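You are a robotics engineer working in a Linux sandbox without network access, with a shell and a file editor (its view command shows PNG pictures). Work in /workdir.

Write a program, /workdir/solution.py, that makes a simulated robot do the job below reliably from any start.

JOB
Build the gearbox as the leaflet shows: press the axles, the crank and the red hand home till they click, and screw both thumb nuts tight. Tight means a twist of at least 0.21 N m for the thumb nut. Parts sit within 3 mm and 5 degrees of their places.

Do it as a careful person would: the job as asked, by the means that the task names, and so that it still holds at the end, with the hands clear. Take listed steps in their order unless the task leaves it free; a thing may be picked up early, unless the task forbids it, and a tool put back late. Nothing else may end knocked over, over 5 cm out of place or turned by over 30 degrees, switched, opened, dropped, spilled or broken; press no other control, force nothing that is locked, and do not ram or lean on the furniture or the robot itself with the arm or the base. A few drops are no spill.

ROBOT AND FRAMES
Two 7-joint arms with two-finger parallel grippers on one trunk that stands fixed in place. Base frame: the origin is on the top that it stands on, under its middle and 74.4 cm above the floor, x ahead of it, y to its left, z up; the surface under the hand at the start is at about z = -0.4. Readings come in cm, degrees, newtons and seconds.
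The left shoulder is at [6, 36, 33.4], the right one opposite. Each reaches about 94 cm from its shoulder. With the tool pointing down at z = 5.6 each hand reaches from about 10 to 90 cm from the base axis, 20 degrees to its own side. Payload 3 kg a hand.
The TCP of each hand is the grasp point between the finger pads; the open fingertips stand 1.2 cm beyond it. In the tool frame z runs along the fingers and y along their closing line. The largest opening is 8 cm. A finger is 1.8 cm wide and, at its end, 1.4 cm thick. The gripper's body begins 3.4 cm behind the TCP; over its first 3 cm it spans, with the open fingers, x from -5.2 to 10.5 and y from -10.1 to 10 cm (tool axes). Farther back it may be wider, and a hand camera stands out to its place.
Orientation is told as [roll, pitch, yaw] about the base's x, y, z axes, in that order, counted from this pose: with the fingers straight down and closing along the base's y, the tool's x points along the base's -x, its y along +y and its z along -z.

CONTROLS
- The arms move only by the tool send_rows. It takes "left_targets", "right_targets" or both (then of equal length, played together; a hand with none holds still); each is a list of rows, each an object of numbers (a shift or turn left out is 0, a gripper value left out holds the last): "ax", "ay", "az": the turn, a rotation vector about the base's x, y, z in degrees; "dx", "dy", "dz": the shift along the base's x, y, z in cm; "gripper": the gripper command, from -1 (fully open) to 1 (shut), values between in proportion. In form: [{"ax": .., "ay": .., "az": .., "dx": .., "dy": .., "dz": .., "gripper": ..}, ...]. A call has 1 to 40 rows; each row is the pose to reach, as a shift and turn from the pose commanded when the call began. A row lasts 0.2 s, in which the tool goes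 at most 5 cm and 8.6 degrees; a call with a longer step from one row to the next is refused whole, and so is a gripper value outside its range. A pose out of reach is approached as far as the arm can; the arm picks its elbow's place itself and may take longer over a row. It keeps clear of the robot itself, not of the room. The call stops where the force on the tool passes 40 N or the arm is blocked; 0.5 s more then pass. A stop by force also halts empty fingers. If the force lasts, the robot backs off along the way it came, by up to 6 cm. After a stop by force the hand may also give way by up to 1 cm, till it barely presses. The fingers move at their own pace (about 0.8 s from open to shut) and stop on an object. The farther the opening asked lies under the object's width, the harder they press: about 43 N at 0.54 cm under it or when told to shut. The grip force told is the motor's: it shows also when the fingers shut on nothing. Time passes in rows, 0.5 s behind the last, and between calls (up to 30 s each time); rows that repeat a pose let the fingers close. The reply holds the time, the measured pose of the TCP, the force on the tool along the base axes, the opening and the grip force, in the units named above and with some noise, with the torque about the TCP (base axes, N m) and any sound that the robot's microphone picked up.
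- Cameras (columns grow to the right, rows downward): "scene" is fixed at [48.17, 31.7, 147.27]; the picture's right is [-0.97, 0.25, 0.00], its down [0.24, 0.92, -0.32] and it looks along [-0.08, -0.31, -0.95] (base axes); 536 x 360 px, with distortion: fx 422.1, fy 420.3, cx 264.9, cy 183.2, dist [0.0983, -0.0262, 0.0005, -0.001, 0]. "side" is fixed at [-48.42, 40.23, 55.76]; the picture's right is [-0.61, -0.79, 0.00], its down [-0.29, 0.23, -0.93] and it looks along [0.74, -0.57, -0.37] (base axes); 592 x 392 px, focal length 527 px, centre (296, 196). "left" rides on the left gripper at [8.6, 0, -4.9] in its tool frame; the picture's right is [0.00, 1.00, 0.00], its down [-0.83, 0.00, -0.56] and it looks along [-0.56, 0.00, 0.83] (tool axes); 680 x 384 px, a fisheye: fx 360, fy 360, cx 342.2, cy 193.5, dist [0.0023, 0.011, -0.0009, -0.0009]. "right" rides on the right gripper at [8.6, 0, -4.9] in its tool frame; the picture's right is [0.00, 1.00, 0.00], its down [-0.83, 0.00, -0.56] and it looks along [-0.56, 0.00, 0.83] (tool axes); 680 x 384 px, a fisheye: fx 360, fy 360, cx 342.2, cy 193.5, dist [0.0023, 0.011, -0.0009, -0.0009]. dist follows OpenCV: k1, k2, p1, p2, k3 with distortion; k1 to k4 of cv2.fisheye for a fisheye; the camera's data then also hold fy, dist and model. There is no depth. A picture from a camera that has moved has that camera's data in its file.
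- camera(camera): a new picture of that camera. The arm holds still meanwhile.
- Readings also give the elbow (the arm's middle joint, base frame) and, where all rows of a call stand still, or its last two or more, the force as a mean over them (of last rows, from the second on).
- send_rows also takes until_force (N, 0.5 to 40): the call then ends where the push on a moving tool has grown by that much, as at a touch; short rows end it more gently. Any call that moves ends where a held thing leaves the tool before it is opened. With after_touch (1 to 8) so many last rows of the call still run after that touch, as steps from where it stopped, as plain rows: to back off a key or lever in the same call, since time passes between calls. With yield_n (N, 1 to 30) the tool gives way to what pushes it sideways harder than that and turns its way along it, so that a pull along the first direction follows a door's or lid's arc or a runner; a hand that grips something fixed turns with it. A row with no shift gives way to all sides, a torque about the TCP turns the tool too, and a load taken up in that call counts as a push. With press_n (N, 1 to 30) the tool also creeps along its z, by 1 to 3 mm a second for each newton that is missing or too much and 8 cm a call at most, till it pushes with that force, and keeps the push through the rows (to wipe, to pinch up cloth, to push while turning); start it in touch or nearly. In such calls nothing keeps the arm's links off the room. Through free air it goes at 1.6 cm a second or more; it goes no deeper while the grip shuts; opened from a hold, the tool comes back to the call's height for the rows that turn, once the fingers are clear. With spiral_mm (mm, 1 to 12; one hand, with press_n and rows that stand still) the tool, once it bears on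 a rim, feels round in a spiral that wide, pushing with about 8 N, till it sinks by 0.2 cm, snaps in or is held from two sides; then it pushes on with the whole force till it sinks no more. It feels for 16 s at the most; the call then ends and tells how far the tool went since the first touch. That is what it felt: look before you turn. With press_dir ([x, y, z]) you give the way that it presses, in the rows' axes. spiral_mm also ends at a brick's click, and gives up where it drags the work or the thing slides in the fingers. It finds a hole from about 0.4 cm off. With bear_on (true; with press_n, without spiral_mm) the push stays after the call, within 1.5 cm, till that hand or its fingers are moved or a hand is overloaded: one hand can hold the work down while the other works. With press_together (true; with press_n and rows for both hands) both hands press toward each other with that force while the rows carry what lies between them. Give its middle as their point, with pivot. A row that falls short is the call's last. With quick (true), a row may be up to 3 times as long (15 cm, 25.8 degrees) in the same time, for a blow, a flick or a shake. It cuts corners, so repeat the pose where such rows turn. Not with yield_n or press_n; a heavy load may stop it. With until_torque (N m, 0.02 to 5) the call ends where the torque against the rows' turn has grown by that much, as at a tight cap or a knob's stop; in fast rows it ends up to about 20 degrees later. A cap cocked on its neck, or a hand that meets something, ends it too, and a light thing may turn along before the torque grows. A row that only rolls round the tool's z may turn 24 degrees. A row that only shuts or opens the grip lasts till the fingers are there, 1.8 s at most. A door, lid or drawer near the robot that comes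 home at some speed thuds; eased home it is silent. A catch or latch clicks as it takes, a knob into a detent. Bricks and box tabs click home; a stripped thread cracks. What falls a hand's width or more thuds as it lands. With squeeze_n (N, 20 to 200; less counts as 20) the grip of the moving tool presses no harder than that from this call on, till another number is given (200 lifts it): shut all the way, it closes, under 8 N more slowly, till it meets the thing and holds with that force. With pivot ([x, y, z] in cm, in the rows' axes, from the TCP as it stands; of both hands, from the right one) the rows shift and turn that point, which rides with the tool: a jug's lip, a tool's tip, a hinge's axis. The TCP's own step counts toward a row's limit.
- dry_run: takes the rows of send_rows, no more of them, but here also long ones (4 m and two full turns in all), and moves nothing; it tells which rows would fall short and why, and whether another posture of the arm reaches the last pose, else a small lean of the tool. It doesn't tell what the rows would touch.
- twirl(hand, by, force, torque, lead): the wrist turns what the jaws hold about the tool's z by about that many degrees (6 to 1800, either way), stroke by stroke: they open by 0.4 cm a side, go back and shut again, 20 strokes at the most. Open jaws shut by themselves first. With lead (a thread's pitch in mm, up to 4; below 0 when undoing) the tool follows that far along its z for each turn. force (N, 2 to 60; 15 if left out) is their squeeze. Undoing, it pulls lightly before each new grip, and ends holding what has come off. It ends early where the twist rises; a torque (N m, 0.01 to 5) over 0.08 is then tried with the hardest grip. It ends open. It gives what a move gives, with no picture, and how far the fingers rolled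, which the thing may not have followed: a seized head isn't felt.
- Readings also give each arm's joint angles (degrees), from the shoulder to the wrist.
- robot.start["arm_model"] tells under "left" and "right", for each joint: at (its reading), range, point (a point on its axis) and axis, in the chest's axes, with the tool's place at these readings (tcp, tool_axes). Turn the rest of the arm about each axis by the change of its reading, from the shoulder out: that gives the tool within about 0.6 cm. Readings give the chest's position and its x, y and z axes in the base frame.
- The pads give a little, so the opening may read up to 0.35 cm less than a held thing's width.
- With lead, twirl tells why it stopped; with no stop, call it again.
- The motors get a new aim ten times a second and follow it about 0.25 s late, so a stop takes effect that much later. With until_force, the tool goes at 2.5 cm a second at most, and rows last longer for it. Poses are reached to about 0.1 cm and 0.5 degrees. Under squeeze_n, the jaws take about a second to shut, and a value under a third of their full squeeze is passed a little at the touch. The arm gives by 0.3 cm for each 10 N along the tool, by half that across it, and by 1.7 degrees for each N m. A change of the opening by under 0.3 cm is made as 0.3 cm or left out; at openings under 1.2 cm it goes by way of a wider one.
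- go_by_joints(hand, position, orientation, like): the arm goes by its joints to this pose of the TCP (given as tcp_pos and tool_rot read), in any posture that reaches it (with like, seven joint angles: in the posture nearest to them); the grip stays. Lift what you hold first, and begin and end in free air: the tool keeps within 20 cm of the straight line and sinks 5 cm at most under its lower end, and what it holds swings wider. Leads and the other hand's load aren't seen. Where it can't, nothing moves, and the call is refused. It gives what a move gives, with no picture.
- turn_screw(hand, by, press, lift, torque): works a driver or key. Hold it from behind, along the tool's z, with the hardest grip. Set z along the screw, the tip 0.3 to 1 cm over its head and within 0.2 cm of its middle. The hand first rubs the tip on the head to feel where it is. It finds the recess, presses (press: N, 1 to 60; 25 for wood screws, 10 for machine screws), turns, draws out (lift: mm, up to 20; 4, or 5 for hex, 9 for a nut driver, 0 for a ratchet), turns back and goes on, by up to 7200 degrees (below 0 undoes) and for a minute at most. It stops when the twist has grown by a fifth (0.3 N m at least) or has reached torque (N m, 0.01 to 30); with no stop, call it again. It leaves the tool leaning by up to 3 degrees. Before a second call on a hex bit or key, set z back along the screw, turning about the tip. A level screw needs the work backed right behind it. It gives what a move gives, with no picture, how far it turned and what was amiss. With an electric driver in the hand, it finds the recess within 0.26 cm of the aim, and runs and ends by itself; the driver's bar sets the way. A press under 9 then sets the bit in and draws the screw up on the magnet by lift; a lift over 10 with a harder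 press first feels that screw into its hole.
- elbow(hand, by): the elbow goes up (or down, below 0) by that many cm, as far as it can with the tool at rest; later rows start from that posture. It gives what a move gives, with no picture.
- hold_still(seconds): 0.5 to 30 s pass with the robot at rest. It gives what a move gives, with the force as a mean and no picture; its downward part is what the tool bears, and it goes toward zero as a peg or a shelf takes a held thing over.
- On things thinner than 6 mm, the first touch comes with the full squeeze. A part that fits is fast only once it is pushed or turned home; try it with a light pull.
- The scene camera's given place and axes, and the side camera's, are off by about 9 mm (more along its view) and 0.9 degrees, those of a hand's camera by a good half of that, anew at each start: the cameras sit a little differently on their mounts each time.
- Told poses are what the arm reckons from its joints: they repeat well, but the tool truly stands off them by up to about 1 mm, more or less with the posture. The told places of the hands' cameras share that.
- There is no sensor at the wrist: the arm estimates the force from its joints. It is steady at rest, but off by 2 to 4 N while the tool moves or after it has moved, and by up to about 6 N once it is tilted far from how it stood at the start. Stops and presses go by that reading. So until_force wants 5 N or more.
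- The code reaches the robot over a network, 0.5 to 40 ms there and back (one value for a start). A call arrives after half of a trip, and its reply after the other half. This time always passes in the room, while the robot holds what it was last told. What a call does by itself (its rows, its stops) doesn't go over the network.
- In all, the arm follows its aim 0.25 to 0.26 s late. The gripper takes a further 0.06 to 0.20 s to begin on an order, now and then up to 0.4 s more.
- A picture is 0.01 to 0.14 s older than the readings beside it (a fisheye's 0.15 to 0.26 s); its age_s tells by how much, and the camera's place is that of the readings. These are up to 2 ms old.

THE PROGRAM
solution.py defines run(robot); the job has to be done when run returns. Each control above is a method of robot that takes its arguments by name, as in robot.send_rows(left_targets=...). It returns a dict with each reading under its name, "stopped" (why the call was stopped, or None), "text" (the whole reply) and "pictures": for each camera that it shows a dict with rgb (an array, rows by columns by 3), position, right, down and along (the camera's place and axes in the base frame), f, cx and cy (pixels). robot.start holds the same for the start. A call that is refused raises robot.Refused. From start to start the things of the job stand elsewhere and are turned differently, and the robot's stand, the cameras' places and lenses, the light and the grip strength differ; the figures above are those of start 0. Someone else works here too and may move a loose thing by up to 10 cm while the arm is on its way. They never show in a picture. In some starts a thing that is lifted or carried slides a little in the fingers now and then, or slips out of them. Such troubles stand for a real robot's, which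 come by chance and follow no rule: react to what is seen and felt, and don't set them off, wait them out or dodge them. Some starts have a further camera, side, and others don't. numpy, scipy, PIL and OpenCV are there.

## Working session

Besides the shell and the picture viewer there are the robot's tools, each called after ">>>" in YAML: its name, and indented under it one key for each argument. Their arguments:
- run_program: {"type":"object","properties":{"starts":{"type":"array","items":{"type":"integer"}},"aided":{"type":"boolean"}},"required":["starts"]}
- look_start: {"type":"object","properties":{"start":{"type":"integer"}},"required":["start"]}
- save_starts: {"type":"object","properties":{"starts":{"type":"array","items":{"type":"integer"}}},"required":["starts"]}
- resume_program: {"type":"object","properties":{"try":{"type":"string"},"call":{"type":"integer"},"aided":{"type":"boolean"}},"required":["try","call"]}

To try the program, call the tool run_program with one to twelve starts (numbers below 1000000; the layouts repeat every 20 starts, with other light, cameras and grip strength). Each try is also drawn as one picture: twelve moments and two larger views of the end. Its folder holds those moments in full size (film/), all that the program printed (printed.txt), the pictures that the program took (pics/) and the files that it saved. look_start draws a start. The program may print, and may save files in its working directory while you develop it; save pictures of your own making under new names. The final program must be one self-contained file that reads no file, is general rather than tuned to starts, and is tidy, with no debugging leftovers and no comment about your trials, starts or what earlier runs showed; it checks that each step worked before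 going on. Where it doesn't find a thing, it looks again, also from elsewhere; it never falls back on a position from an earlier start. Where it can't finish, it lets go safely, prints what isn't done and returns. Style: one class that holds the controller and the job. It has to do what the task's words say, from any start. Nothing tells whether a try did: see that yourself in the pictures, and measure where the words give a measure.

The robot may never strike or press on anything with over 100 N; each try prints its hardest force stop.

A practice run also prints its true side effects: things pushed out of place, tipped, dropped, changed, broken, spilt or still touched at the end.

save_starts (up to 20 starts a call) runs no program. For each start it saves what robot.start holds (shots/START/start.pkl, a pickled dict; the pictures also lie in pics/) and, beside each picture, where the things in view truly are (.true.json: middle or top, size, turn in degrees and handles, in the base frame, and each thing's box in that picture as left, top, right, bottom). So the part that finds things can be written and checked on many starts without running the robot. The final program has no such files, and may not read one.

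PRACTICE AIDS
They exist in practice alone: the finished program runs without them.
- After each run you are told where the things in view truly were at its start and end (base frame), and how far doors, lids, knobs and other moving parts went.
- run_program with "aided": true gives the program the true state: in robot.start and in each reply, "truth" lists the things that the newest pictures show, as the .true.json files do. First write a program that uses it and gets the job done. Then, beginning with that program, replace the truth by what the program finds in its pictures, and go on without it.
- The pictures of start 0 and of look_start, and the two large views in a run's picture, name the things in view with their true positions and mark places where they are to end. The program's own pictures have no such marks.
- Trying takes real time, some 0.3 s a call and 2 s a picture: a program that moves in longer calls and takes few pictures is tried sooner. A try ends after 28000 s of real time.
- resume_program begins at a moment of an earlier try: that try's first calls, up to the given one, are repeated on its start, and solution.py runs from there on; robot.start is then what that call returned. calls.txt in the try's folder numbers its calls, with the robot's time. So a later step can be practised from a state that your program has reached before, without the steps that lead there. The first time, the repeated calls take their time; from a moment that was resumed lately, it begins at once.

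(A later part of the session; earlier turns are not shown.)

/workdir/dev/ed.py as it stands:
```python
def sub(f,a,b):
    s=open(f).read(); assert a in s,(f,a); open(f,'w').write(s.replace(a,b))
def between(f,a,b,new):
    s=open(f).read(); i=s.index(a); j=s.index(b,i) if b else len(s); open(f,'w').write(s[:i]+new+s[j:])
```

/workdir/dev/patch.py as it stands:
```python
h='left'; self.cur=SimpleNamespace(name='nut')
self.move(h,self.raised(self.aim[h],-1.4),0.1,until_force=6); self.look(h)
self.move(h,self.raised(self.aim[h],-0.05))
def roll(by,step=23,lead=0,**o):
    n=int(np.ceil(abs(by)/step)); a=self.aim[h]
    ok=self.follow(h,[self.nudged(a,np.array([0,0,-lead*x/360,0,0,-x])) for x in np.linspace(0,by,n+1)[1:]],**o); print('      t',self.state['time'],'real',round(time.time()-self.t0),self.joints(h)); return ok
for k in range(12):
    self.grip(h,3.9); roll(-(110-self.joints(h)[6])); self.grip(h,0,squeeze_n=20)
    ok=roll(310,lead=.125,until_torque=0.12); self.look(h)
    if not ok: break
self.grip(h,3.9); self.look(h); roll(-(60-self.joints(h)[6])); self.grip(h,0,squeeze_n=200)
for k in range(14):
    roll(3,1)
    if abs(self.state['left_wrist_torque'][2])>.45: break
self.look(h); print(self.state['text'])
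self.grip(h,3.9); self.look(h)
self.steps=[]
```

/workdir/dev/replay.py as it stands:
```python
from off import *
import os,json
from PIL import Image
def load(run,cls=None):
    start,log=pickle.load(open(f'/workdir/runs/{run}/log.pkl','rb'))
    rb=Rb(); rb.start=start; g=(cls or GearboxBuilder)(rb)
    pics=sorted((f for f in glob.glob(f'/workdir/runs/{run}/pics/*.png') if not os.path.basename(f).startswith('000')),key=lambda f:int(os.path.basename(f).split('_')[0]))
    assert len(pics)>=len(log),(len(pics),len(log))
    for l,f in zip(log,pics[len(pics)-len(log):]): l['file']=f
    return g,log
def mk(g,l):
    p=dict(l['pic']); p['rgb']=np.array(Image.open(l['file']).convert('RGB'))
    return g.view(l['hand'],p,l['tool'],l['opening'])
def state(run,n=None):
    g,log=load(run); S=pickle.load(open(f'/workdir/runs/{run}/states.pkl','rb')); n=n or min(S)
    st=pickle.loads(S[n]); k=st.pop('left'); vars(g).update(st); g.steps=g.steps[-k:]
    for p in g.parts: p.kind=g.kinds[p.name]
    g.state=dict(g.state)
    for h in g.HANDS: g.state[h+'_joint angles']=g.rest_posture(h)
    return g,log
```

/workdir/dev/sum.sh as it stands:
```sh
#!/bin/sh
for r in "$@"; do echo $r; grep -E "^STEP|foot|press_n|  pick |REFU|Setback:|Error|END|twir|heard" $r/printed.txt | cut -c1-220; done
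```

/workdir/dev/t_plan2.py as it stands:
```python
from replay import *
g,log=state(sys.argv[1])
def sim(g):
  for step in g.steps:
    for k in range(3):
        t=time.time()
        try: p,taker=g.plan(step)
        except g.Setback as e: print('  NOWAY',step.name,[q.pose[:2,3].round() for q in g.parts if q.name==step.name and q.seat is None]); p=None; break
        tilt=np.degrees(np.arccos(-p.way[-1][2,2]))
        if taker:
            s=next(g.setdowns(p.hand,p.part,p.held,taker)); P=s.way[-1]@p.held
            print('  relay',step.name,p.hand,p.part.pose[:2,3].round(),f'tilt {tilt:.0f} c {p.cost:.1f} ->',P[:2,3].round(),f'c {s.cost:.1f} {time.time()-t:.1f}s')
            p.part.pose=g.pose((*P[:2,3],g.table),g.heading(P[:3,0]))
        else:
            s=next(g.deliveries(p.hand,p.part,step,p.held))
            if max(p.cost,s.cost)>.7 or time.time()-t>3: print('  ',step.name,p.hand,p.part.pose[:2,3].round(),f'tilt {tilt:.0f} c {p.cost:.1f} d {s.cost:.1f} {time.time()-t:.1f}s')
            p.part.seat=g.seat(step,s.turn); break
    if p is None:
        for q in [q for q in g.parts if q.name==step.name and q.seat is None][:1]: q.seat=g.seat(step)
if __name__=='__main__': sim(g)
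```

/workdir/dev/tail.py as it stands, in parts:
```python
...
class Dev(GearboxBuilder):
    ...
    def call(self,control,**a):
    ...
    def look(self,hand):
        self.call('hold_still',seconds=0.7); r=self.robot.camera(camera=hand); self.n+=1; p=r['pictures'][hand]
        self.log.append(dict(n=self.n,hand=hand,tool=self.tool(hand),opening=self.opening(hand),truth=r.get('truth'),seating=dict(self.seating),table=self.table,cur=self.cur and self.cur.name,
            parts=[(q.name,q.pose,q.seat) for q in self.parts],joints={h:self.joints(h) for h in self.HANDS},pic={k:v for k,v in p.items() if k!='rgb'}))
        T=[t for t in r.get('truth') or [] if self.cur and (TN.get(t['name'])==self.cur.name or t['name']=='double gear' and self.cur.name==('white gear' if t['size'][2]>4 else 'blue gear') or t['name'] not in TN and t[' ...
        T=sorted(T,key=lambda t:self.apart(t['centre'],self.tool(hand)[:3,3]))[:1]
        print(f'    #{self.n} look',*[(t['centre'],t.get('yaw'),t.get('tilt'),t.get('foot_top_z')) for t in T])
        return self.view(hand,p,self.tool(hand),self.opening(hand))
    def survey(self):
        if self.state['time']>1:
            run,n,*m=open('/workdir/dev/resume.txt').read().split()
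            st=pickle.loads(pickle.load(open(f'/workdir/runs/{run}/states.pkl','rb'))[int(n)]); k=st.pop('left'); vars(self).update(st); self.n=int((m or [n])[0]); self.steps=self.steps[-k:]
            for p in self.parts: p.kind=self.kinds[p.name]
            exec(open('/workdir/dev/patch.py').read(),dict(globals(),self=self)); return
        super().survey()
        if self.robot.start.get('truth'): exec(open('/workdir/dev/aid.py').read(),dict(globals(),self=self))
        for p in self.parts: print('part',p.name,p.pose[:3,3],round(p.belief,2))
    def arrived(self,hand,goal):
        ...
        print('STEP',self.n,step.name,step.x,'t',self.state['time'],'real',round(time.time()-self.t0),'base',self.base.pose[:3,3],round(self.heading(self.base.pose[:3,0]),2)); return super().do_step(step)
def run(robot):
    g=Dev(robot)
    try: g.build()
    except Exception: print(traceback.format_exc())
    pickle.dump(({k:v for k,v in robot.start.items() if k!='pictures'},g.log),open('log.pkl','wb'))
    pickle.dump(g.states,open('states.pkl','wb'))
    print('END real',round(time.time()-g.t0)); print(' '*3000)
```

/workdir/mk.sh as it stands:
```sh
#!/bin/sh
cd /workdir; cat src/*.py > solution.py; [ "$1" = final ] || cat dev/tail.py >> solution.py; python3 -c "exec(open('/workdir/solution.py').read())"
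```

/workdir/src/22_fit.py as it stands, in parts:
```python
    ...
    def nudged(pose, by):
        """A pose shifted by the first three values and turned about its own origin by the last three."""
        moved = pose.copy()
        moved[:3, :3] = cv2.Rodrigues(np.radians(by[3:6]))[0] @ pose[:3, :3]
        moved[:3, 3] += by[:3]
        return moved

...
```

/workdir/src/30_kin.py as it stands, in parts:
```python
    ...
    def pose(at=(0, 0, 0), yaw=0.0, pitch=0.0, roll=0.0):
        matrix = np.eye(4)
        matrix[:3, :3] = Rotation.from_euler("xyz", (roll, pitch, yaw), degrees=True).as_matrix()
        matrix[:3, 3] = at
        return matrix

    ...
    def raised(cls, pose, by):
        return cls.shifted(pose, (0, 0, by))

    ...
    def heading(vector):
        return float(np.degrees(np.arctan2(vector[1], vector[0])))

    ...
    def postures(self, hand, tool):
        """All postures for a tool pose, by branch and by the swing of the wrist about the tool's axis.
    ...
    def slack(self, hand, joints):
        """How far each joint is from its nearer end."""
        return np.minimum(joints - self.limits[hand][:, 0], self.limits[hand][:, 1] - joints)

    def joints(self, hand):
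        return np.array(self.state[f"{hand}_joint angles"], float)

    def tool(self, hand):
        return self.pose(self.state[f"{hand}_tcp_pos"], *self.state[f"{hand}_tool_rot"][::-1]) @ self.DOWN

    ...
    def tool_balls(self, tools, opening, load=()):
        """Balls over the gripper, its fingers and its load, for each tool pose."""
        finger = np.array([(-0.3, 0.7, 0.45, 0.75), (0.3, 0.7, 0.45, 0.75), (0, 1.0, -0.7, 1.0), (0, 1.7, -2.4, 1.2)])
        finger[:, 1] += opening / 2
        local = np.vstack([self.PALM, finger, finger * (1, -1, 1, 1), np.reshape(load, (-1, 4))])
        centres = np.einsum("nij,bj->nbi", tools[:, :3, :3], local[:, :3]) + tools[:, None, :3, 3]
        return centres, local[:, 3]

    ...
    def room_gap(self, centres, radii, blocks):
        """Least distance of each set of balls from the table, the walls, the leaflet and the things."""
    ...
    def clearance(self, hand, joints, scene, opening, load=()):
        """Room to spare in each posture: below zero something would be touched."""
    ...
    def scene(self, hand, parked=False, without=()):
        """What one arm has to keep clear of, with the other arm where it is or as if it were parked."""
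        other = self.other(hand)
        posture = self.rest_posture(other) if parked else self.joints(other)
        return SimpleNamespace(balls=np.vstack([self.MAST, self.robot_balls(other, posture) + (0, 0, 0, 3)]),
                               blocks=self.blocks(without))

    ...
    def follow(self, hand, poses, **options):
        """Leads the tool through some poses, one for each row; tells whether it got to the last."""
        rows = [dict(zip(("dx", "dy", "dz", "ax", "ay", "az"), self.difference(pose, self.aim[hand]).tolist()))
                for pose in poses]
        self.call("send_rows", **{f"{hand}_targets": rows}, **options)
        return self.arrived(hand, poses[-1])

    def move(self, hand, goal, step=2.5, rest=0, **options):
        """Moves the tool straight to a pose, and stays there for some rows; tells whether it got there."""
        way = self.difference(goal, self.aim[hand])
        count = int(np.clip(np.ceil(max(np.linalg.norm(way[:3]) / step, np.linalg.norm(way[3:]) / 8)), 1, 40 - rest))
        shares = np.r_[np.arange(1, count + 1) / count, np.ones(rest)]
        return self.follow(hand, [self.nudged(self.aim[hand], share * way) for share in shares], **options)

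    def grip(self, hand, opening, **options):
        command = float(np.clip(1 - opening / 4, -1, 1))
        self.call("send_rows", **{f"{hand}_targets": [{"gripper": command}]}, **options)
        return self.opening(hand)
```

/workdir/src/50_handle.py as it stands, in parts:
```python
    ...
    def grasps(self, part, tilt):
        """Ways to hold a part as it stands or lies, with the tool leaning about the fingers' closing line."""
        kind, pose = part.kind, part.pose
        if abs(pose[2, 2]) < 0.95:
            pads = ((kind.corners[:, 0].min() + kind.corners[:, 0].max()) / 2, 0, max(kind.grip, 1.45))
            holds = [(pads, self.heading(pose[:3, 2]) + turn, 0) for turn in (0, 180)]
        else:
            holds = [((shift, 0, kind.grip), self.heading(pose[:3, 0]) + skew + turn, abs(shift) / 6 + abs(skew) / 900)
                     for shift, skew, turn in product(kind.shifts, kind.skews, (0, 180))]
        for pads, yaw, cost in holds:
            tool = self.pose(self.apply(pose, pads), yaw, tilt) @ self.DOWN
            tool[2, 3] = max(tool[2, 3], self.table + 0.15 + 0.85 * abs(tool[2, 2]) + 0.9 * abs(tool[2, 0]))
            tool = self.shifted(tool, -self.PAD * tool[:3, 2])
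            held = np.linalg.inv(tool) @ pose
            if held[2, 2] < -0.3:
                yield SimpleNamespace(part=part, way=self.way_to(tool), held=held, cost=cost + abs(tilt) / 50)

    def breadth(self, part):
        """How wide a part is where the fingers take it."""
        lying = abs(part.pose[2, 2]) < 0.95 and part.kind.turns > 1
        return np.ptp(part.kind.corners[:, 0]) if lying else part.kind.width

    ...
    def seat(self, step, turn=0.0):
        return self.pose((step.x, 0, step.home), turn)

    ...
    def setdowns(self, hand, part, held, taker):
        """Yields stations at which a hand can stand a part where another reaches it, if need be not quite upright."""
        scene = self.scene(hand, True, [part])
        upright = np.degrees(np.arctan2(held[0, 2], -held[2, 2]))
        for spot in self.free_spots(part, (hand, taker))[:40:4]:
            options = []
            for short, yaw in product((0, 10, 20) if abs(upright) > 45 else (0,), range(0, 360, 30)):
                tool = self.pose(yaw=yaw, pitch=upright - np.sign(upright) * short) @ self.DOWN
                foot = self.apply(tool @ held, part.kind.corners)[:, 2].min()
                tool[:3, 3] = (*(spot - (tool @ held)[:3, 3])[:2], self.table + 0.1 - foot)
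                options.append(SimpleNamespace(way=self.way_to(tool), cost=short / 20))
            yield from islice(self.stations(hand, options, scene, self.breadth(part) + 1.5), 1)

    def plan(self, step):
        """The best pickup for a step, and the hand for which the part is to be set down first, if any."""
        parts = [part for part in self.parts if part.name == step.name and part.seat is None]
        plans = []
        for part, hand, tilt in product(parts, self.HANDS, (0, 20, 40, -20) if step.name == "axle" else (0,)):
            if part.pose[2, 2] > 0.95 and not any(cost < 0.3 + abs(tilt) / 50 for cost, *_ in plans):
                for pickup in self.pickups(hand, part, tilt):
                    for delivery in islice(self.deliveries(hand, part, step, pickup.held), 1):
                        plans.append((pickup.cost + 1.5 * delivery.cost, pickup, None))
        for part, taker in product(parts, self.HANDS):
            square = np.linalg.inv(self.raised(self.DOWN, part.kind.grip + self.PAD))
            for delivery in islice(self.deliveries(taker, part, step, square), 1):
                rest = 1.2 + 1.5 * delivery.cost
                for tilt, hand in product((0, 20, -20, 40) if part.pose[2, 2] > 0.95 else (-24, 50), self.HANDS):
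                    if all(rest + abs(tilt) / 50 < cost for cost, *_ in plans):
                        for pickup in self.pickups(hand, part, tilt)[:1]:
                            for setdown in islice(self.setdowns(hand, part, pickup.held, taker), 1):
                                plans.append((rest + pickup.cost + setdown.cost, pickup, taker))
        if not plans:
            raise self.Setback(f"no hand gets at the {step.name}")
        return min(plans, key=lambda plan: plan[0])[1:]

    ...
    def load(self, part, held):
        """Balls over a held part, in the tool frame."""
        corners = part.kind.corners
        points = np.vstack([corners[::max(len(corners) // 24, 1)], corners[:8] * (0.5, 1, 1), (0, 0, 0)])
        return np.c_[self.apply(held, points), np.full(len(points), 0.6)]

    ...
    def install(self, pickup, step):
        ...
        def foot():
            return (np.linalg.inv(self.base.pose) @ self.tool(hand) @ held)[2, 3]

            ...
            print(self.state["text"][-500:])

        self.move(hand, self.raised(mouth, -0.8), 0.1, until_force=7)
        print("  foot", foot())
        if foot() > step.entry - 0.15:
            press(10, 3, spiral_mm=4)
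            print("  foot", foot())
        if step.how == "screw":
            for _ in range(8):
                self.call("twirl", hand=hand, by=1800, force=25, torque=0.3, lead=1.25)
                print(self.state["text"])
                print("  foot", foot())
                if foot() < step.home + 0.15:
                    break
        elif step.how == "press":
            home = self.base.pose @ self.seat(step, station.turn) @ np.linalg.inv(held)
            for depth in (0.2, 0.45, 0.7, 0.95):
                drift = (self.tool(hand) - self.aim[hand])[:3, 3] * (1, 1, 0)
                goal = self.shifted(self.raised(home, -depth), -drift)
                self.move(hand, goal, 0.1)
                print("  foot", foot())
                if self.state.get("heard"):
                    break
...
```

```bash
cd /workdir && : > dev/patch.py; sh dev/sum.sh runs/024_start0 | cut -c1-200 | head -70; tail -5 runs/024_start0/calls.txt | cut -c1-200; ls runs/024_start0/pics | tail -8
```

```text
runs/024_start0
STEP 610 bridge 0.0 t 780.1 real 0 base [ 25.84 -18.57  -0.29] -88.53
  pick bridge left [ 42.3  -17.07  -0.36] cost 0.03 [ 56.  36.   0. 106.  -0.  38. -29.]
  foot 10.018082530288043
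  foot 7.428269869809718
  foot 7.428269869809718
STEP 633 ring 8.175 t 807.1 real 56 base [ 25.8  -18.57  -0.29] -88.54
  pick ring right [ 59.57 -46.75  -0.34] cost 0.12 [-11.  24.   0. 128.   0.  28.  21.]
  pick ring left [ 37.07 -18.95  -0.33] cost 0.17 [  61.   35.   -0.  109.   -0.   37. -135.]
  foot 9.660872121417222
  foot 9.160872121417222
  foot 9.160872121417222
STEP 683 nut -14.48 t 873.1 real 138 base [ 25.82 -18.69  -0.33] -88.43
  pick nut left [53.42 12.34 -0.33] cost 0.09 [ 27.  22.   0. 131.   0.  27.  35.]
  foot 9.97613307302324
    #702 l twir {'by': 1800, 'force': 25, 'torque': 0.3, 'lead': 1.25} [25.42 -4.1  10.69] [ -0.1   0.2 101.6] F [-0.6 -0.7 -0.1] op 4.6 0.1  {'fingers rolled': 1070.0, 'strokes': 7}
  foot 9.48608499370384
    #703 l twir {'by': 1800, 'force': 25, 'torque': 0.3, 'lead': 1.25} [25.27 -3.98 10.46] [-0.1  0.4 61. ] F [ 0.1 -0.3 -1.4] op 4.52 0.1  {'fingers rolled': 940.0, 'strokes': 6}
  foot 9.256185875499499
    #704 l twir {'by': 1800, 'force': 25, 'torque': 0.3, 'lead': 1.25} [25.08 -3.92 10.36] [ -0.1   0.1 132.6] F [-0.2  0.2 -0.3] op 4.49 0.0 the twist at the wrist rose to the torque asked for {'fing
  foot 9.15604163768776
    #705 l twir {'by': 1800, 'force': 25, 'torque': 0.3, 'lead': 1.25} [25.1  -3.91 10.4 ] [   0.    -0.2 -143.5] F [ 0.4  0.4 -2.5] op 4.52 0.0 the twist at the wrist rose to the torque asked for {'f
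  foot 9.195937548942442
    #706 l twir {'by': 1800, 'force': 25, 'torque': 0.3, 'lead': 1.25} [25.15 -3.91 10.38] [   0.    -0.1 -159.3] F [ 0.7 -0.2 -0.7] op 4.52 0.0 the twist at the wrist rose to the torque asked for {'f
  foot 9.17596673430291
    #707 l twir {'by': 1800, 'force': 25, 'torque': 0.3, 'lead': 1.25} [25.1  -3.96 10.49] [  0.    0.3 -12.2] F [-0.3 -1.5 -0.8] op 4.49 0.1 the twist at the wrist rose to the torque asked for {'fing
  foot 9.286130711275483
    #708 l twir {'by': 1800, 'force': 25, 'torque': 0.3, 'lead': 1.25} [25.05 -3.95 10.51] [  -0.2   -0.3 -124.8] F [-1.  -0.6 -1.1] op 4.52 0.1 the twist at the wrist rose to the torque asked for {'f
  foot 9.305922534318269
    #709 l twir {'by': 1800, 'force': 25, 'torque': 0.3, 'lead': 1.25} [25.05 -3.92 10.55] [  -0.4   -0.2 -125.3] F [ 0.2 -1.2 -1.1] op 4.52 0.0 the twist at the wrist rose to the torque asked for {'f
  foot 9.345975337050449
  foot 9.345975337050449
STEP 713 nut 14.48 t 1254.8 real 1382 base [ 25.8  -18.61  -0.35] -88.44
  pick nut right [ 32.07 -45.38  -0.33] cost 0.61 [-11.   1.  -9. 162.  -0.  37.  -1.]
  pick nut left [ 37.01 -19.03  -0.33] cost 0.18 [ 61.  35.  -0. 109.   0.  37. -75.]
    #748 REFUSED go_by_joints it found no way there; nothing moved
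  foot 10.020461550504901
    #756 l twir {'by': 1800, 'force': 25, 'torque': 0.3, 'lead': 1.25} [ 26.14 -32.88  10.9 ] [-0.4 -0.8 76. ] F [-1.1 -1.1 -1.6] op 4.49 0.1  {'fingers rolled': 600.0, 'strokes': 7}
  foot 9.710587934176681
    #757 l twir {'by': 1800, 'force': 25, 'torque': 0.3, 'lead': 1.25} [ 26.16 -32.89  10.68] [-1.1 -0.2 91.1] F [ 1.2 -0.2 -1.4] op 4.49 0.1  {'fingers rolled': 720.0, 'strokes': 5}
  foot 9.490732352953392
    #758 l twir {'by': 1800, 'force': 25, 'torque': 0.3, 'lead': 1.25} [ 26.17 -32.86  10.4 ] [ -0.1   0.5 117.2] F [ 0.2 -0.3 -0.8] op 4.52 0.1  {'fingers rolled': 631.0, 'strokes': 7}
  foot 9.210550466808947
    #759 l twir {'by': 1800, 'force': 25, 'torque': 0.3, 'lead': 1.25} [ 26.18 -32.87  10.28] [  0.2  -0.9 -40.4] F [-0.1 -0.1  0.6] op 4.49 0.1 the twist at the wrist rose to the torque asked for {'f
  foot 9.090592775448375
    #760 l twir {'by': 1800, 'force': 25, 'torque': 0.3, 'lead': 1.25} [ 26.23 -32.86  10.29] [  0.5  -1.  -63.5] F [-0.2  0.4 -1.2] op 4.49 0.0  {'fingers rolled': 235.0, 'strokes': 6}
  foot 9.100678554110969
    #761 l twir {'by': 1800, 'force': 25, 'torque': 0.3, 'lead': 1.25} [ 26.18 -32.91  10.2 ] [  0.5  -0.6 -83. ] F [ 0.4 -0.2 -0.6] op 4.52 0.0 the twist at the wrist rose to the torque asked for {'f
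  foot 9.010557440982625
    #762 l twir {'by': 1800, 'force': 25, 'torque': 0.3, 'lead': 1.25} [ 26.19 -32.86  10.19] [  0.6  -1.1 -82.5] F [ 0.7 -0.6  0.8] op 4.52 0.0 the twist at the wrist rose to the torque asked for {'f
  foot 9.00074583087048
    #763 l twir {'by': 1800, 'force': 25, 'torque': 0.3, 'lead': 1.25} [ 26.21 -32.83  10.22] [  0.   -1.1 -68.1] F [ 0.2 -1.   0.2] op 4.56 0.1 the twist at the wrist rose to the torque asked for {'f
  foot 9.030662585756057
  foot 9.030662585756057
STEP 767 crank -8.175 t 1757.6 real 3038 base [ 25.62 -18.42  -0.33] -88.05
<run_path>.GearboxBuilder.Setback: no hand gets at the crank
END real 3038
763 1754.1 s twirl
764 1755.3 s send_rows
765 1756.4 s send_rows
766 1757.6 s hold_still
767 1757.6 s camera
812_left.json
812_left.png
818_left.json
818_left.png
821_left.json
821_left.png
838_left.json
838_left.png
```

View /workdir/v/leaf0.png

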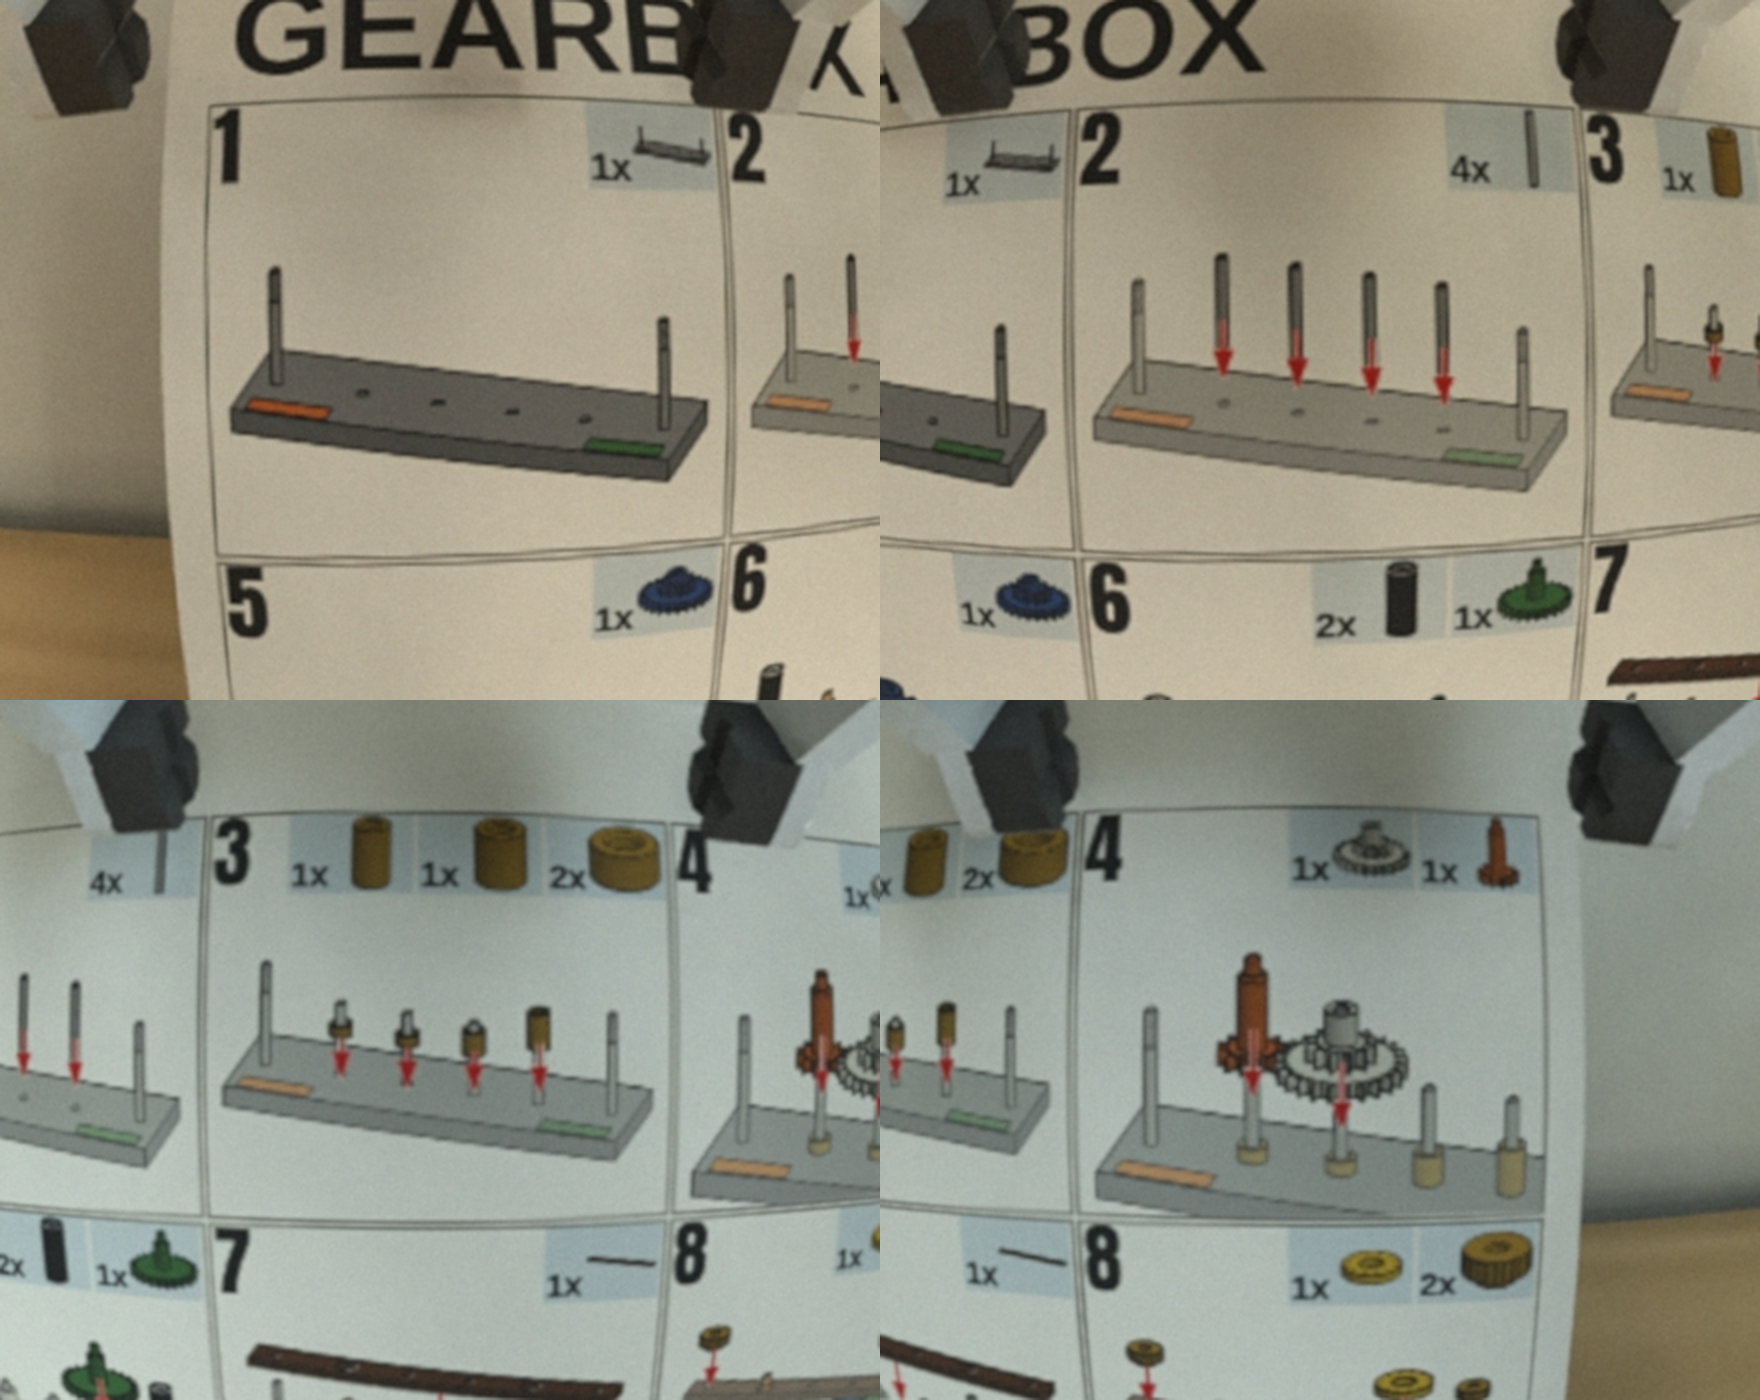

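```bash
cd /workdir && python3 -c "
import cv2
a=cv2.imread('v/leaf2.png'); print(a.shape); cv2.imwrite('v/a.png',cv2.resize(a,None,fx=.7,fy=.7,interpolation=cv2.INTER_AREA))"; python3 - <<'E'
import json,glob
seen={}
for f in glob.glob('/workdir/shots/*/pics/*.true.json'):
    d=json.load(open(f))
    L=d if isinstance(d,list) else d.get('things',d)
    for t in L:
        if t['name'] not in seen: seen[t['name']]=t
for k,v in seen.items(): print(k,{a:b for a,b in v.items() if a not in('name','box')})
E
```

```text
(1400, 1760, 3)
gearbox base {'centre': [30.6, 15.5, 5.4], 'size': [33.0, 10.0, 10.8], 'yaw': -90.0, 'tilt': 0, 'foot_top_z': [0.0, 10.8]}
short brass collar {'centre': [27.1, -5.3, 0.5], 'size': [1.8, 1.8, 1.0], 'yaw': 91.0, 'tilt': 0, 'foot_top_z': [0.0, 1.0]}
medium brass collar {'centre': [15.0, 15.3, 1.0], 'size': [1.8, 1.8, 2.1], 'yaw': 174.0, 'tilt': 0, 'foot_top_z': [0.0, 2.1]}
tall brass collar {'centre': [35.9, -34.9, 1.6], 'size': [1.8, 1.8, 3.2], 'yaw': -66.0, 'tilt': 0, 'foot_top_z': [0.0, 3.2]}
input pinion {'centre': [52.6, 29.9, 3.4], 'size': [4.2, 4.2, 6.9], 'yaw': -142.0, 'tilt': 0, 'foot_top_z': [0.0, 6.9]}
double gear {'centre': [40.0, -13.2, 2.1], 'size': [7.7, 7.7, 4.3], 'yaw': 19.0, 'tilt': 0, 'foot_top_z': [0.0, 4.3]}
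output gear {'centre': [46.1, -24.4, 2.6], 'size': [7.7, 7.7, 5.3], 'yaw': 13.0, 'tilt': 0, 'foot_top_z': [0.0, 5.3]}
pillar sleeve {'centre': [48.9, 46.9, 2.6], 'size': [2.2, 2.2, 5.4], 'yaw': 0.0, 'tilt': 0, 'foot_top_z': [0.0, 5.3]}
wooden bridge {'centre': [43.9, 19.5, 0.5], 'size': [33.0, 3.2, 1.0], 'yaw': -91.0, 'tilt': 0, 'foot_top_z': [0.0, 1.0]}
scale ring {'centre': [54.8, -12.8, 0.4], 'size': [5.0, 5.0, 0.9], 'yaw': 128.0, 'tilt': 0, 'foot_top_z': [0.0, 0.9]}
steel axle {'centre': [27.1, 50.5, 4.3], 'size': [0.8, 0.8, 7.5], 'yaw': -177.0, 'tilt': 0, 'foot_top_z': [0.6, 8.1]}
```

View /workdir/v/a.png

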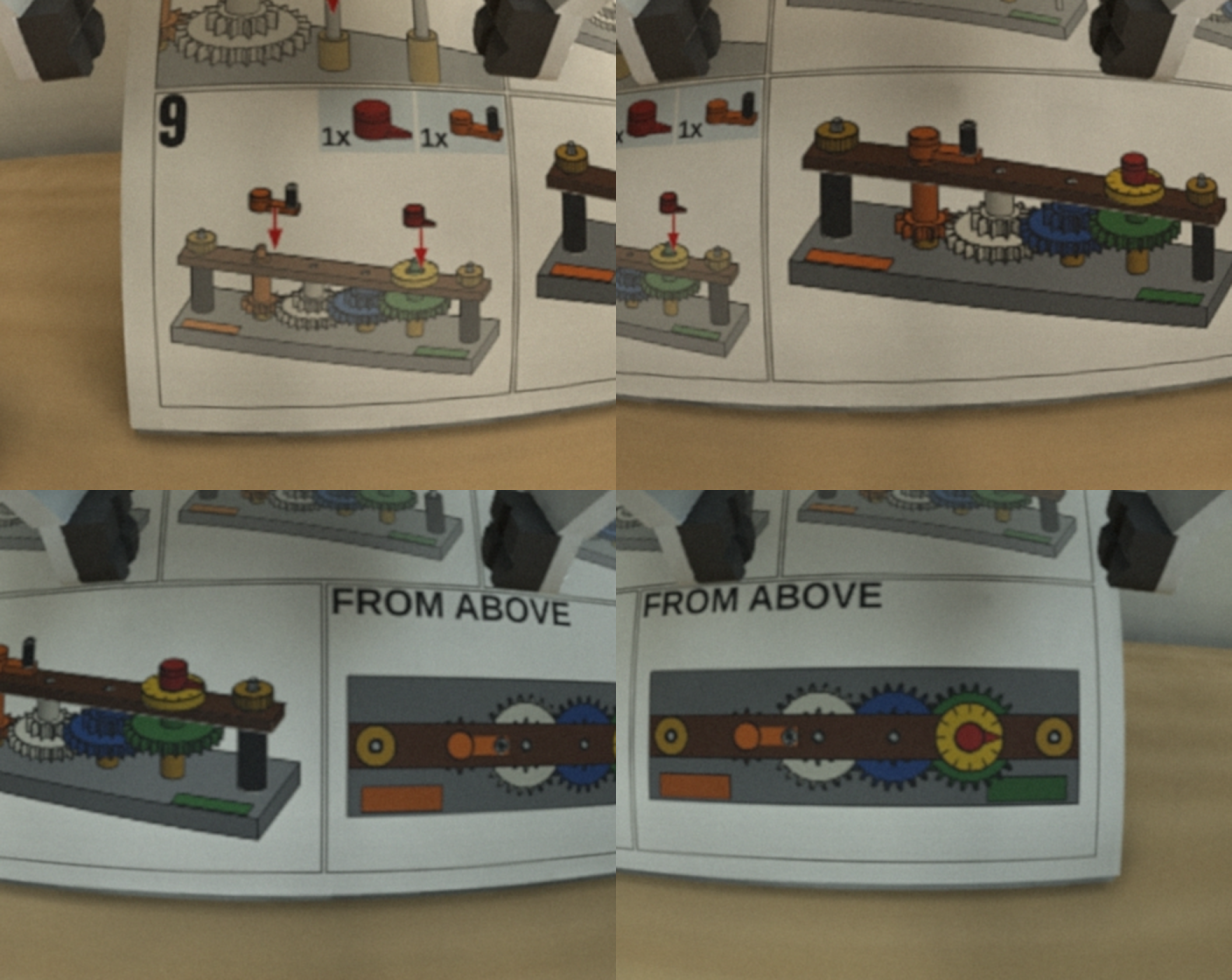

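```bash
cd /workdir && python3 - <<'E'
exec(open('dev/ed.py').read())
f='src/50_handle.py'
between(f,'            for _ in range(8):\n                self.call("twirl"','        elif step.how == "press":','            self.screw(hand, foot, step)\n')
sub(f,'product((0, 10, 20) if abs(upright) > 45 else (0,), range(0, 360, 30))','product((0, 16, 26, 35) if abs(upright) > 35 else (0,), range(0, 360, 30))')
sub(f,'cost=short / 20','cost=short / 40')
sub(f,'else (-24, 50), self.HANDS)','else (-24, -15, -6, 32, 41, 50), self.HANDS)')
sub(f,'if held[2, 2] < -0.3:','if held[2, 2] < -0.05:')
sub('dev/tail.py',"        super().survey()\n","        super().survey()\n        exec(open('/workdir/dev/fresh.py').read(),dict(globals(),self=self))\n")
sub('dev/tail.py',"def run(robot):","""    def screw(self,h,foot,step):
        self.move(h,self.raised(self.aim[h],step.home+.3-foot()),0.1,until_force=7); print('  foot',foot()); self.look(h)
        def tz(n=6):
            a=[self.call('hold_still',seconds=.5)[h+'_wrist_torque'][2] for _ in range(n)]; print('      Tz',np.mean(a).round(3),a); return np.mean(a)
        def roll(by,step=23,lead=0,**o):
            n=int(np.ceil(abs(by)/step)); a=self.aim[h]
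            ok=self.follow(h,[self.nudged(a,np.array([0,0,-lead*x/360,0,0,-x])) for x in np.linspace(0,by,n+1)[1:]],**o); print('      t',self.state['time'],'real',round(time.time()-self.t0),self.joints(h),self.limits[h][6]); return ok
        if step.x<0:
          for k in range(12):
            self.grip(h,3.9); roll(-(self.limits[h][6].mean()+150-self.joints(h)[6]) if h=='left' else -(self.joints(h)[6]-self.limits[h][6].mean()+150)); self.grip(h,0,squeeze_n=20); tz(3)
            ok=roll(300,lead=.125,until_torque=0.2); tz(3); self.look(h)
            if not ok: break
        else:
          for k in range(6):
            self.call("twirl", hand=h, by=1800, force=15, torque=0.3, lead=1.25); print(self.state['text'][-300:],foot()); self.aim[h]=self.tool(h); self.look(h)
            if self.state['stopped']: break
        self.grip(h,3.9); roll(self.SIDE[h]*(self.joints(h)[6]-self.limits[h][6].mean())); roll(4,1); tz(); self.grip(h,0,squeeze_n=200); tz()
        for k in range(14):
            roll(2 if k<8 else 8,1); tz(4)
        self.look(h); print(self.state['text'])
def run(robot):""")
open('dev/fresh.py','w').write("self.steps=[self.steps[i] for i in (0,3,4,7,8,11,12,13,14,15,18,19,16,17)]\n")
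E
./mk.sh; cd dev; for r in 013_start3 017_start0 017_start16 017_start18 015_start10 015_start4; do echo $r; ls ../runs/$r/states.pkl && python3 t_plan2.py $r; done 2>&1 | cut -c1-150
```

```text
013_start3
ls: cannot access '../runs/013_start3/states.pkl': No such file or directory
017_start0
../runs/017_start0/states.pkl
/workdir/dev/t_plan2.py:9: RuntimeWarning: invalid value encountered in arccos
  tilt=np.degrees(np.arccos(-p.way[-1][2,2]))
   short collar left [ 24. -39.] tilt nan c 1.6 d 1.1 1.4s
  relay short collar right [  8. -51.] tilt 40 c 1.3 -> [46.  5.] c 0.5 0.8s
   short collar left [46.  5.] tilt 0 c 0.1 d 1.1 0.4s
  relay medium collar right [ 46. -53.] tilt 0 c 0.1 -> [46.  5.] c 0.1 0.3s
   medium collar left [46.  5.] tilt 0 c 0.1 d 1.1 0.2s
  relay tall collar right [ 22. -49.] tilt 40 c 1.0 -> [46.  5.] c 0.1 1.0s
   tall collar left [46.  5.] tilt nan c 0.1 d 1.0 0.2s
  relay pinion right [ 14. -24.] tilt 40 c 3.6 -> [46.  8.] c 0.1 1.6s
  relay white gear right [ 38. -61.] tilt 0 c 0.1 -> [46.  8.] c 0.1 0.4s
  relay green gear right [ 15. -65.] tilt 20 c 0.7 -> [43. 14.] c 0.1 1.3s
   sleeve right [43. 25.] tilt 0 c 0.1 d 0.9 0.4s
   sleeve left [ 35. -16.] tilt 0 c 0.2 d 0.8 0.2s
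  relay ring right [ 60. -47.] tilt 0 c 0.1 -> [ 37. -19.] c 0.2 0.3s
  relay nut right [ 32. -45.] tilt 20 c 0.6 -> [ 37. -19.] c 0.1 0.9s
   nut left [ 37. -19.] tilt 0 c 0.2 d 1.1 0.2s
  NOWAY crank [array([36., -4.])]
   red hand left [ 35. -27.] tilt nan c 0.8 d 1.8 0.2s
017_start16
../runs/017_start16/states.pkl
   axle right [27. 27.] tilt 20 c 0.8 d 0.2 2.2s
   axle right [26. 31.] tilt 20 c 0.8 d 0.2 1.6s
   axle right [25. 35.] tilt 20 c 1.0 d 0.2 1.3s
   axle right [25. 39.] tilt 20 c 1.1 d 0.2 1.0s
   short collar right [16. -3.] tilt 0 c 1.3 d 1.1 1.1s
  relay short collar right [ 12. -19.] tilt 40 c 1.3 -> [ 37. -19.] c 0.1 1.6s
   short collar left [ 37. -19.] tilt 0 c 0.1 d 1.1 0.2s
  NOWAY medium collar [array([ 14., -28.])]
   tall collar right [21. -1.] tilt 0 c 0.9 d 1.1 0.1s
  relay white gear left [  4. -20.] tilt 20 c 2.0 -> [ 46. -16.] c 0.2 1.4s
   sleeve right [52. 13.] tilt 0 c 0.1 d 0.9 0.3s
  relay sleeve left [23. 90.] tilt 20 c 0.7 -> [22. 68.] c 0.2 0.3s
   sleeve left [22. 68.] tilt 0 c 0.1 d 0.9 0.3s
  NOWAY bridge [array([39.,  3.])]
  relay nut right [ 29. -43.] tilt 20 c 0.6 -> [ 46. -16.] c 0.1 1.1s
  relay crank left [30. 44.] tilt 24 c 1.1 -> [40. 47.] c 0.5 0.4s
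   red hand left [50.  7.] tilt 0 c 0.1 d 1.2 0.1s
017_start18
../runs/017_start18/states.pkl
/workdir/dev/t_plan2.py:9: RuntimeWarning: invalid value encountered in arccos
  tilt=np.degrees(np.arccos(-p.way[-1][2,2]))
   axle right [23. 25.] tilt 20 c 0.8 d 0.7 0.9s
   short collar right [ 40. -34.] tilt 0 c 0.1 d 1.1 0.4s
  relay short collar right [ 20. -27.] tilt 20 c 3.9 -> [ 46. -19.] c 0.2 1.1s
   short collar left [ 46. -19.] tilt 0 c 0.1 d 1.1 0.3s
  relay medium collar right [ 19. -55.] tilt 20 c 0.7 -> [ 28. -64.] c 0.2 1.5s
   medium collar right [ 28. -64.] tilt 0 c 0.1 d 1.1 0.2s
   tall collar left [ 29. -36.] tilt nan c 0.1 d 1.1 0.4s
  relay blue gear left [11. 22.] tilt 40 c 2.1 -> [43. 35.] c 0.1 1.6s
  relay green gear left [ 11. -15.] tilt 20 c 1.5 -> [ 49. -19.] c 0.2 1.0s
   sleeve left [ 45. -11.] tilt 0 c 0.1 d 0.9 0.4s
   sleeve left [17.  5.] tilt 0 c 0.9 d 0.9 0.2s
  NOWAY bridge [array([37., -6.])]
  relay ring right [ 31. -50.] tilt 20 c 0.5 -> [ 46. -19.] c 0.1 1.5s
  relay nut right [ 46. -42.] tilt 0 c 0.1 -> [ 46. -19.] c 0.1 0.3s
  relay crank left [38. 24.] tilt 24 c 1.0 -> [40. 23.] c 0.6 0.5s
  relay red hand right [ 40. -41.] tilt 0 c 0.1 -> [ 46. -19.] c 0.1 0.2s
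   red hand left [ 46. -19.] tilt 0 c 0.1 d 1.2 0.1s
015_start10
../runs/015_start10/states.pkl
/workdir/dev/t_plan2.py:9: RuntimeWarning: invalid value encountered in arccos
  tilt=np.degrees(np.arccos(-p.way[-1][2,2]))
   axle right [31. 36.] tilt 20 c 0.8 d 0.2 1.8s
   axle right [29. 39.] tilt 20 c 0.8 d 0.2 1.6s
   axle left [26. 47.] tilt 40 c 1.2 d 0.1 1.1s
   axle left [28. 43.] tilt 40 c 1.0 d 0.4 0.8s
   short collar right [ 33. -13.] tilt 0 c 0.2 d 1.1 0.5s
  relay short collar right [18. 20.] tilt 20 c 1.2 -> [49. 11.] c 0.3 1.6s
   short collar right [49. 11.] tilt 0 c 0.1 d 1.1 0.2s
   medium collar right [ 58. -25.] tilt 0 c 0.1 d 1.1 0.2s
   tall collar left [20.  3.] tilt nan c 0.3 d 1.1 0.2s
  relay white gear right [10.  9.] tilt 20 c 1.8 -> [ 37. -19.] c 0.2 1.8s
   sleeve right [53. 19.] tilt 0 c 0.1 d 0.9 0.4s
   sleeve left [48. -7.] tilt 0 c 0.1 d 0.9 0.2s
  NOWAY bridge [array([42., 10.])]
  relay nut left [ 11. -12.] tilt 0 c 0.9 -> [ 37. -16.] c 0.1 1.9s
  relay nut left [12. 21.] tilt 40 c 1.3 -> [49. 11.] c 0.3 1.8s
  relay crank left [41. 56.] tilt 32 c 1.0 -> [40. 56.] c 0.9 0.5s
   crank left [40. 56.] tilt 0 c 0.1 d 1.3 0.1s
   red hand right [ 58. -13.] tilt 0 c 0.1 d 1.2 0.2s
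015_start4
../runs/015_start4/states.pkl
Traceback (most recent call last):
  File "/workdir/dev/t_plan2.py", line 2, in <module>
    g,log=state(sys.argv[1])
          ~~~~~^^^^^^^^^^^^^
  File "/workdir/dev/replay.py", line 15, in state
    g,log=load(run); S=pickle.load(open(f'/workdir/runs/{run}/states.pkl','rb')); n=n or min(S)
                                                                                         ~~~^^^
ValueError: min() iterable argument is empty
```

```bash
cd /workdir/dev && cat > why.py <<'E'
from replay import *
def why(g,hand,option,scene,opening):
    c,r=g.tool_balls(np.array(option.way),opening); a=g.room_gap(c,r,scene.blocks).min(); b=g.room_gap(c,r,()).min()
    if a<.2: return f'tool {a:.1f} (room {b:.1f})'
    out=[]
    for w in option.way[::-1]:
        J,sw=g.postures(hand,w); ok=(g.slack(hand,J).min(1)>1.5)&(J[:,3]>38)&(abs(J[:,4])<110)
        if not ok.any(): out.append('noIK'); continue
        cl=g.clearance(hand,J[ok],scene,opening); k=np.argmin(abs(sw[ok])+1000*(cl<0)); out.append(f'n{ok.sum()} cl {cl.max():.1f} sw {sw[ok][k]:.0f}')
    return out
if __name__=='__main__':
    g,log=state(sys.argv[1]); name=sys.argv[2]
    for step in g.steps:
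        q=[q for q in g.parts if q.name==step.name and q.seat is None]
        if step.name==name: break
        if q: q[0].seat=g.seat(step)
    part=q[0]; print(g.base.pose[:2,3],g.heading(g.base.pose[:3,0]),(np.linalg.inv(g.base.pose)@part.pose)[:3,3],[(p.name,(np.linalg.inv(g.base.pose)@p.pose)[:2,3].round()) for p in g.parts if p.seat is None])
    for tilt in eval(sys.argv[3]):
      for o in g.grasps(part,tilt):
        print(tilt,o.way[-1][:3,3].round(1),round(g.heading(o.way[-1][:3,1])),[why(g,h,o,g.scene(h,True,[part]),g.breadth(part)+.7) for h in g.HANDS])
E
python3 why.py 017_start16 bridge 0, ; python3 why.py 017_start18 bridge 0, | head -8
```

```text
[29.308  0.98 ] -94.01278224388237 [-3.169  9.173 -0.017] [('base', array([0., 0.])), ('nut', array([-32.,   4.])), ('bridge', array([-3.,  9.])), ('holder', array([-31.,  -6.])), ('ring', array([25., 14.])), ('nut', array([44.,  3.])), ('crank', array([-43.,  -2.])), ('red hand', array([-7., 20.]))]
0 [38.7  3.5  0.5] -2 ['tool -2.1 (room 0.4)', 'tool -2.1 (room 0.4)']
0 [38.7  3.5  0.5] 178 ['tool -2.1 (room 0.4)', 'tool -2.1 (room 0.4)']
0 [38.6  0.5  0.5] -2 ['tool -0.4 (room 0.4)', 'tool -0.4 (room 0.4)']
0 [38.6  0.5  0.5] 178 ['tool -0.4 (room 0.4)', 'tool -0.4 (room 0.4)']
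0 [38.8  6.5  0.5] -2 ['tool -0.7 (room 0.4)', 'tool -0.7 (room 0.4)']
0 [38.8  6.5  0.5] 178 ['tool -0.7 (room 0.4)', 'tool -0.7 (room 0.4)']
0 [38.4 -2.5  0.5] -2 ['tool -2.0 (room 0.4)', 'tool -2.0 (room 0.4)']
0 [38.4 -2.5  0.5] 178 ['tool -2.0 (room 0.4)', 'tool -2.0 (room 0.4)']
0 [38.9  9.5  0.5] -2 ['tool -1.9 (room 0.4)', 'tool -1.9 (room 0.4)']
0 [38.9  9.5  0.5] 178 ['tool -1.9 (room 0.4)', 'tool -1.9 (room 0.4)']
[ 28.156 -10.245] -87.03764859383654 [-4.136  9.442  0.02 ] [('base', array([0., 0.])), ('bridge', array([-4.,  9.])), ('nut', array([-26.,  16.])), ('holder', array([-29.,  -3.])), ('ring', array([40.,  1.])), ('nut', array([33., 16.])), ('crank', array([-33.,  11.])), ('red hand', array([32., 10.]))]
0 [37.4 -5.6  1.2] -178 ['tool -1.2 (room 0.5)', 'tool -1.2 (room 0.5)']
0 [37.4 -5.6  1.2] 2 ['tool -1.2 (room 0.5)', 'tool -1.2 (room 0.5)']
0 [37.3 -2.6  1.2] -178 ['tool -1.5 (room 0.5)', 'tool -1.5 (room 0.5)']
0 [37.3 -2.6  1.2] 2 ['tool -1.5 (room 0.5)', 'tool -1.5 (room 0.5)']
0 [37.5 -8.6  1.2] -178 ['tool -1.4 (room 0.5)', 'tool -1.4 (room 0.5)']
0 [37.5 -8.6  1.2] 2 ['tool -1.4 (room 0.5)', 'tool -1.4 (room 0.5)']
0 [37.2  0.4  1.2] -178 ['tool -0.7 (room 0.5)', 'tool -0.7 (room 0.5)']
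```

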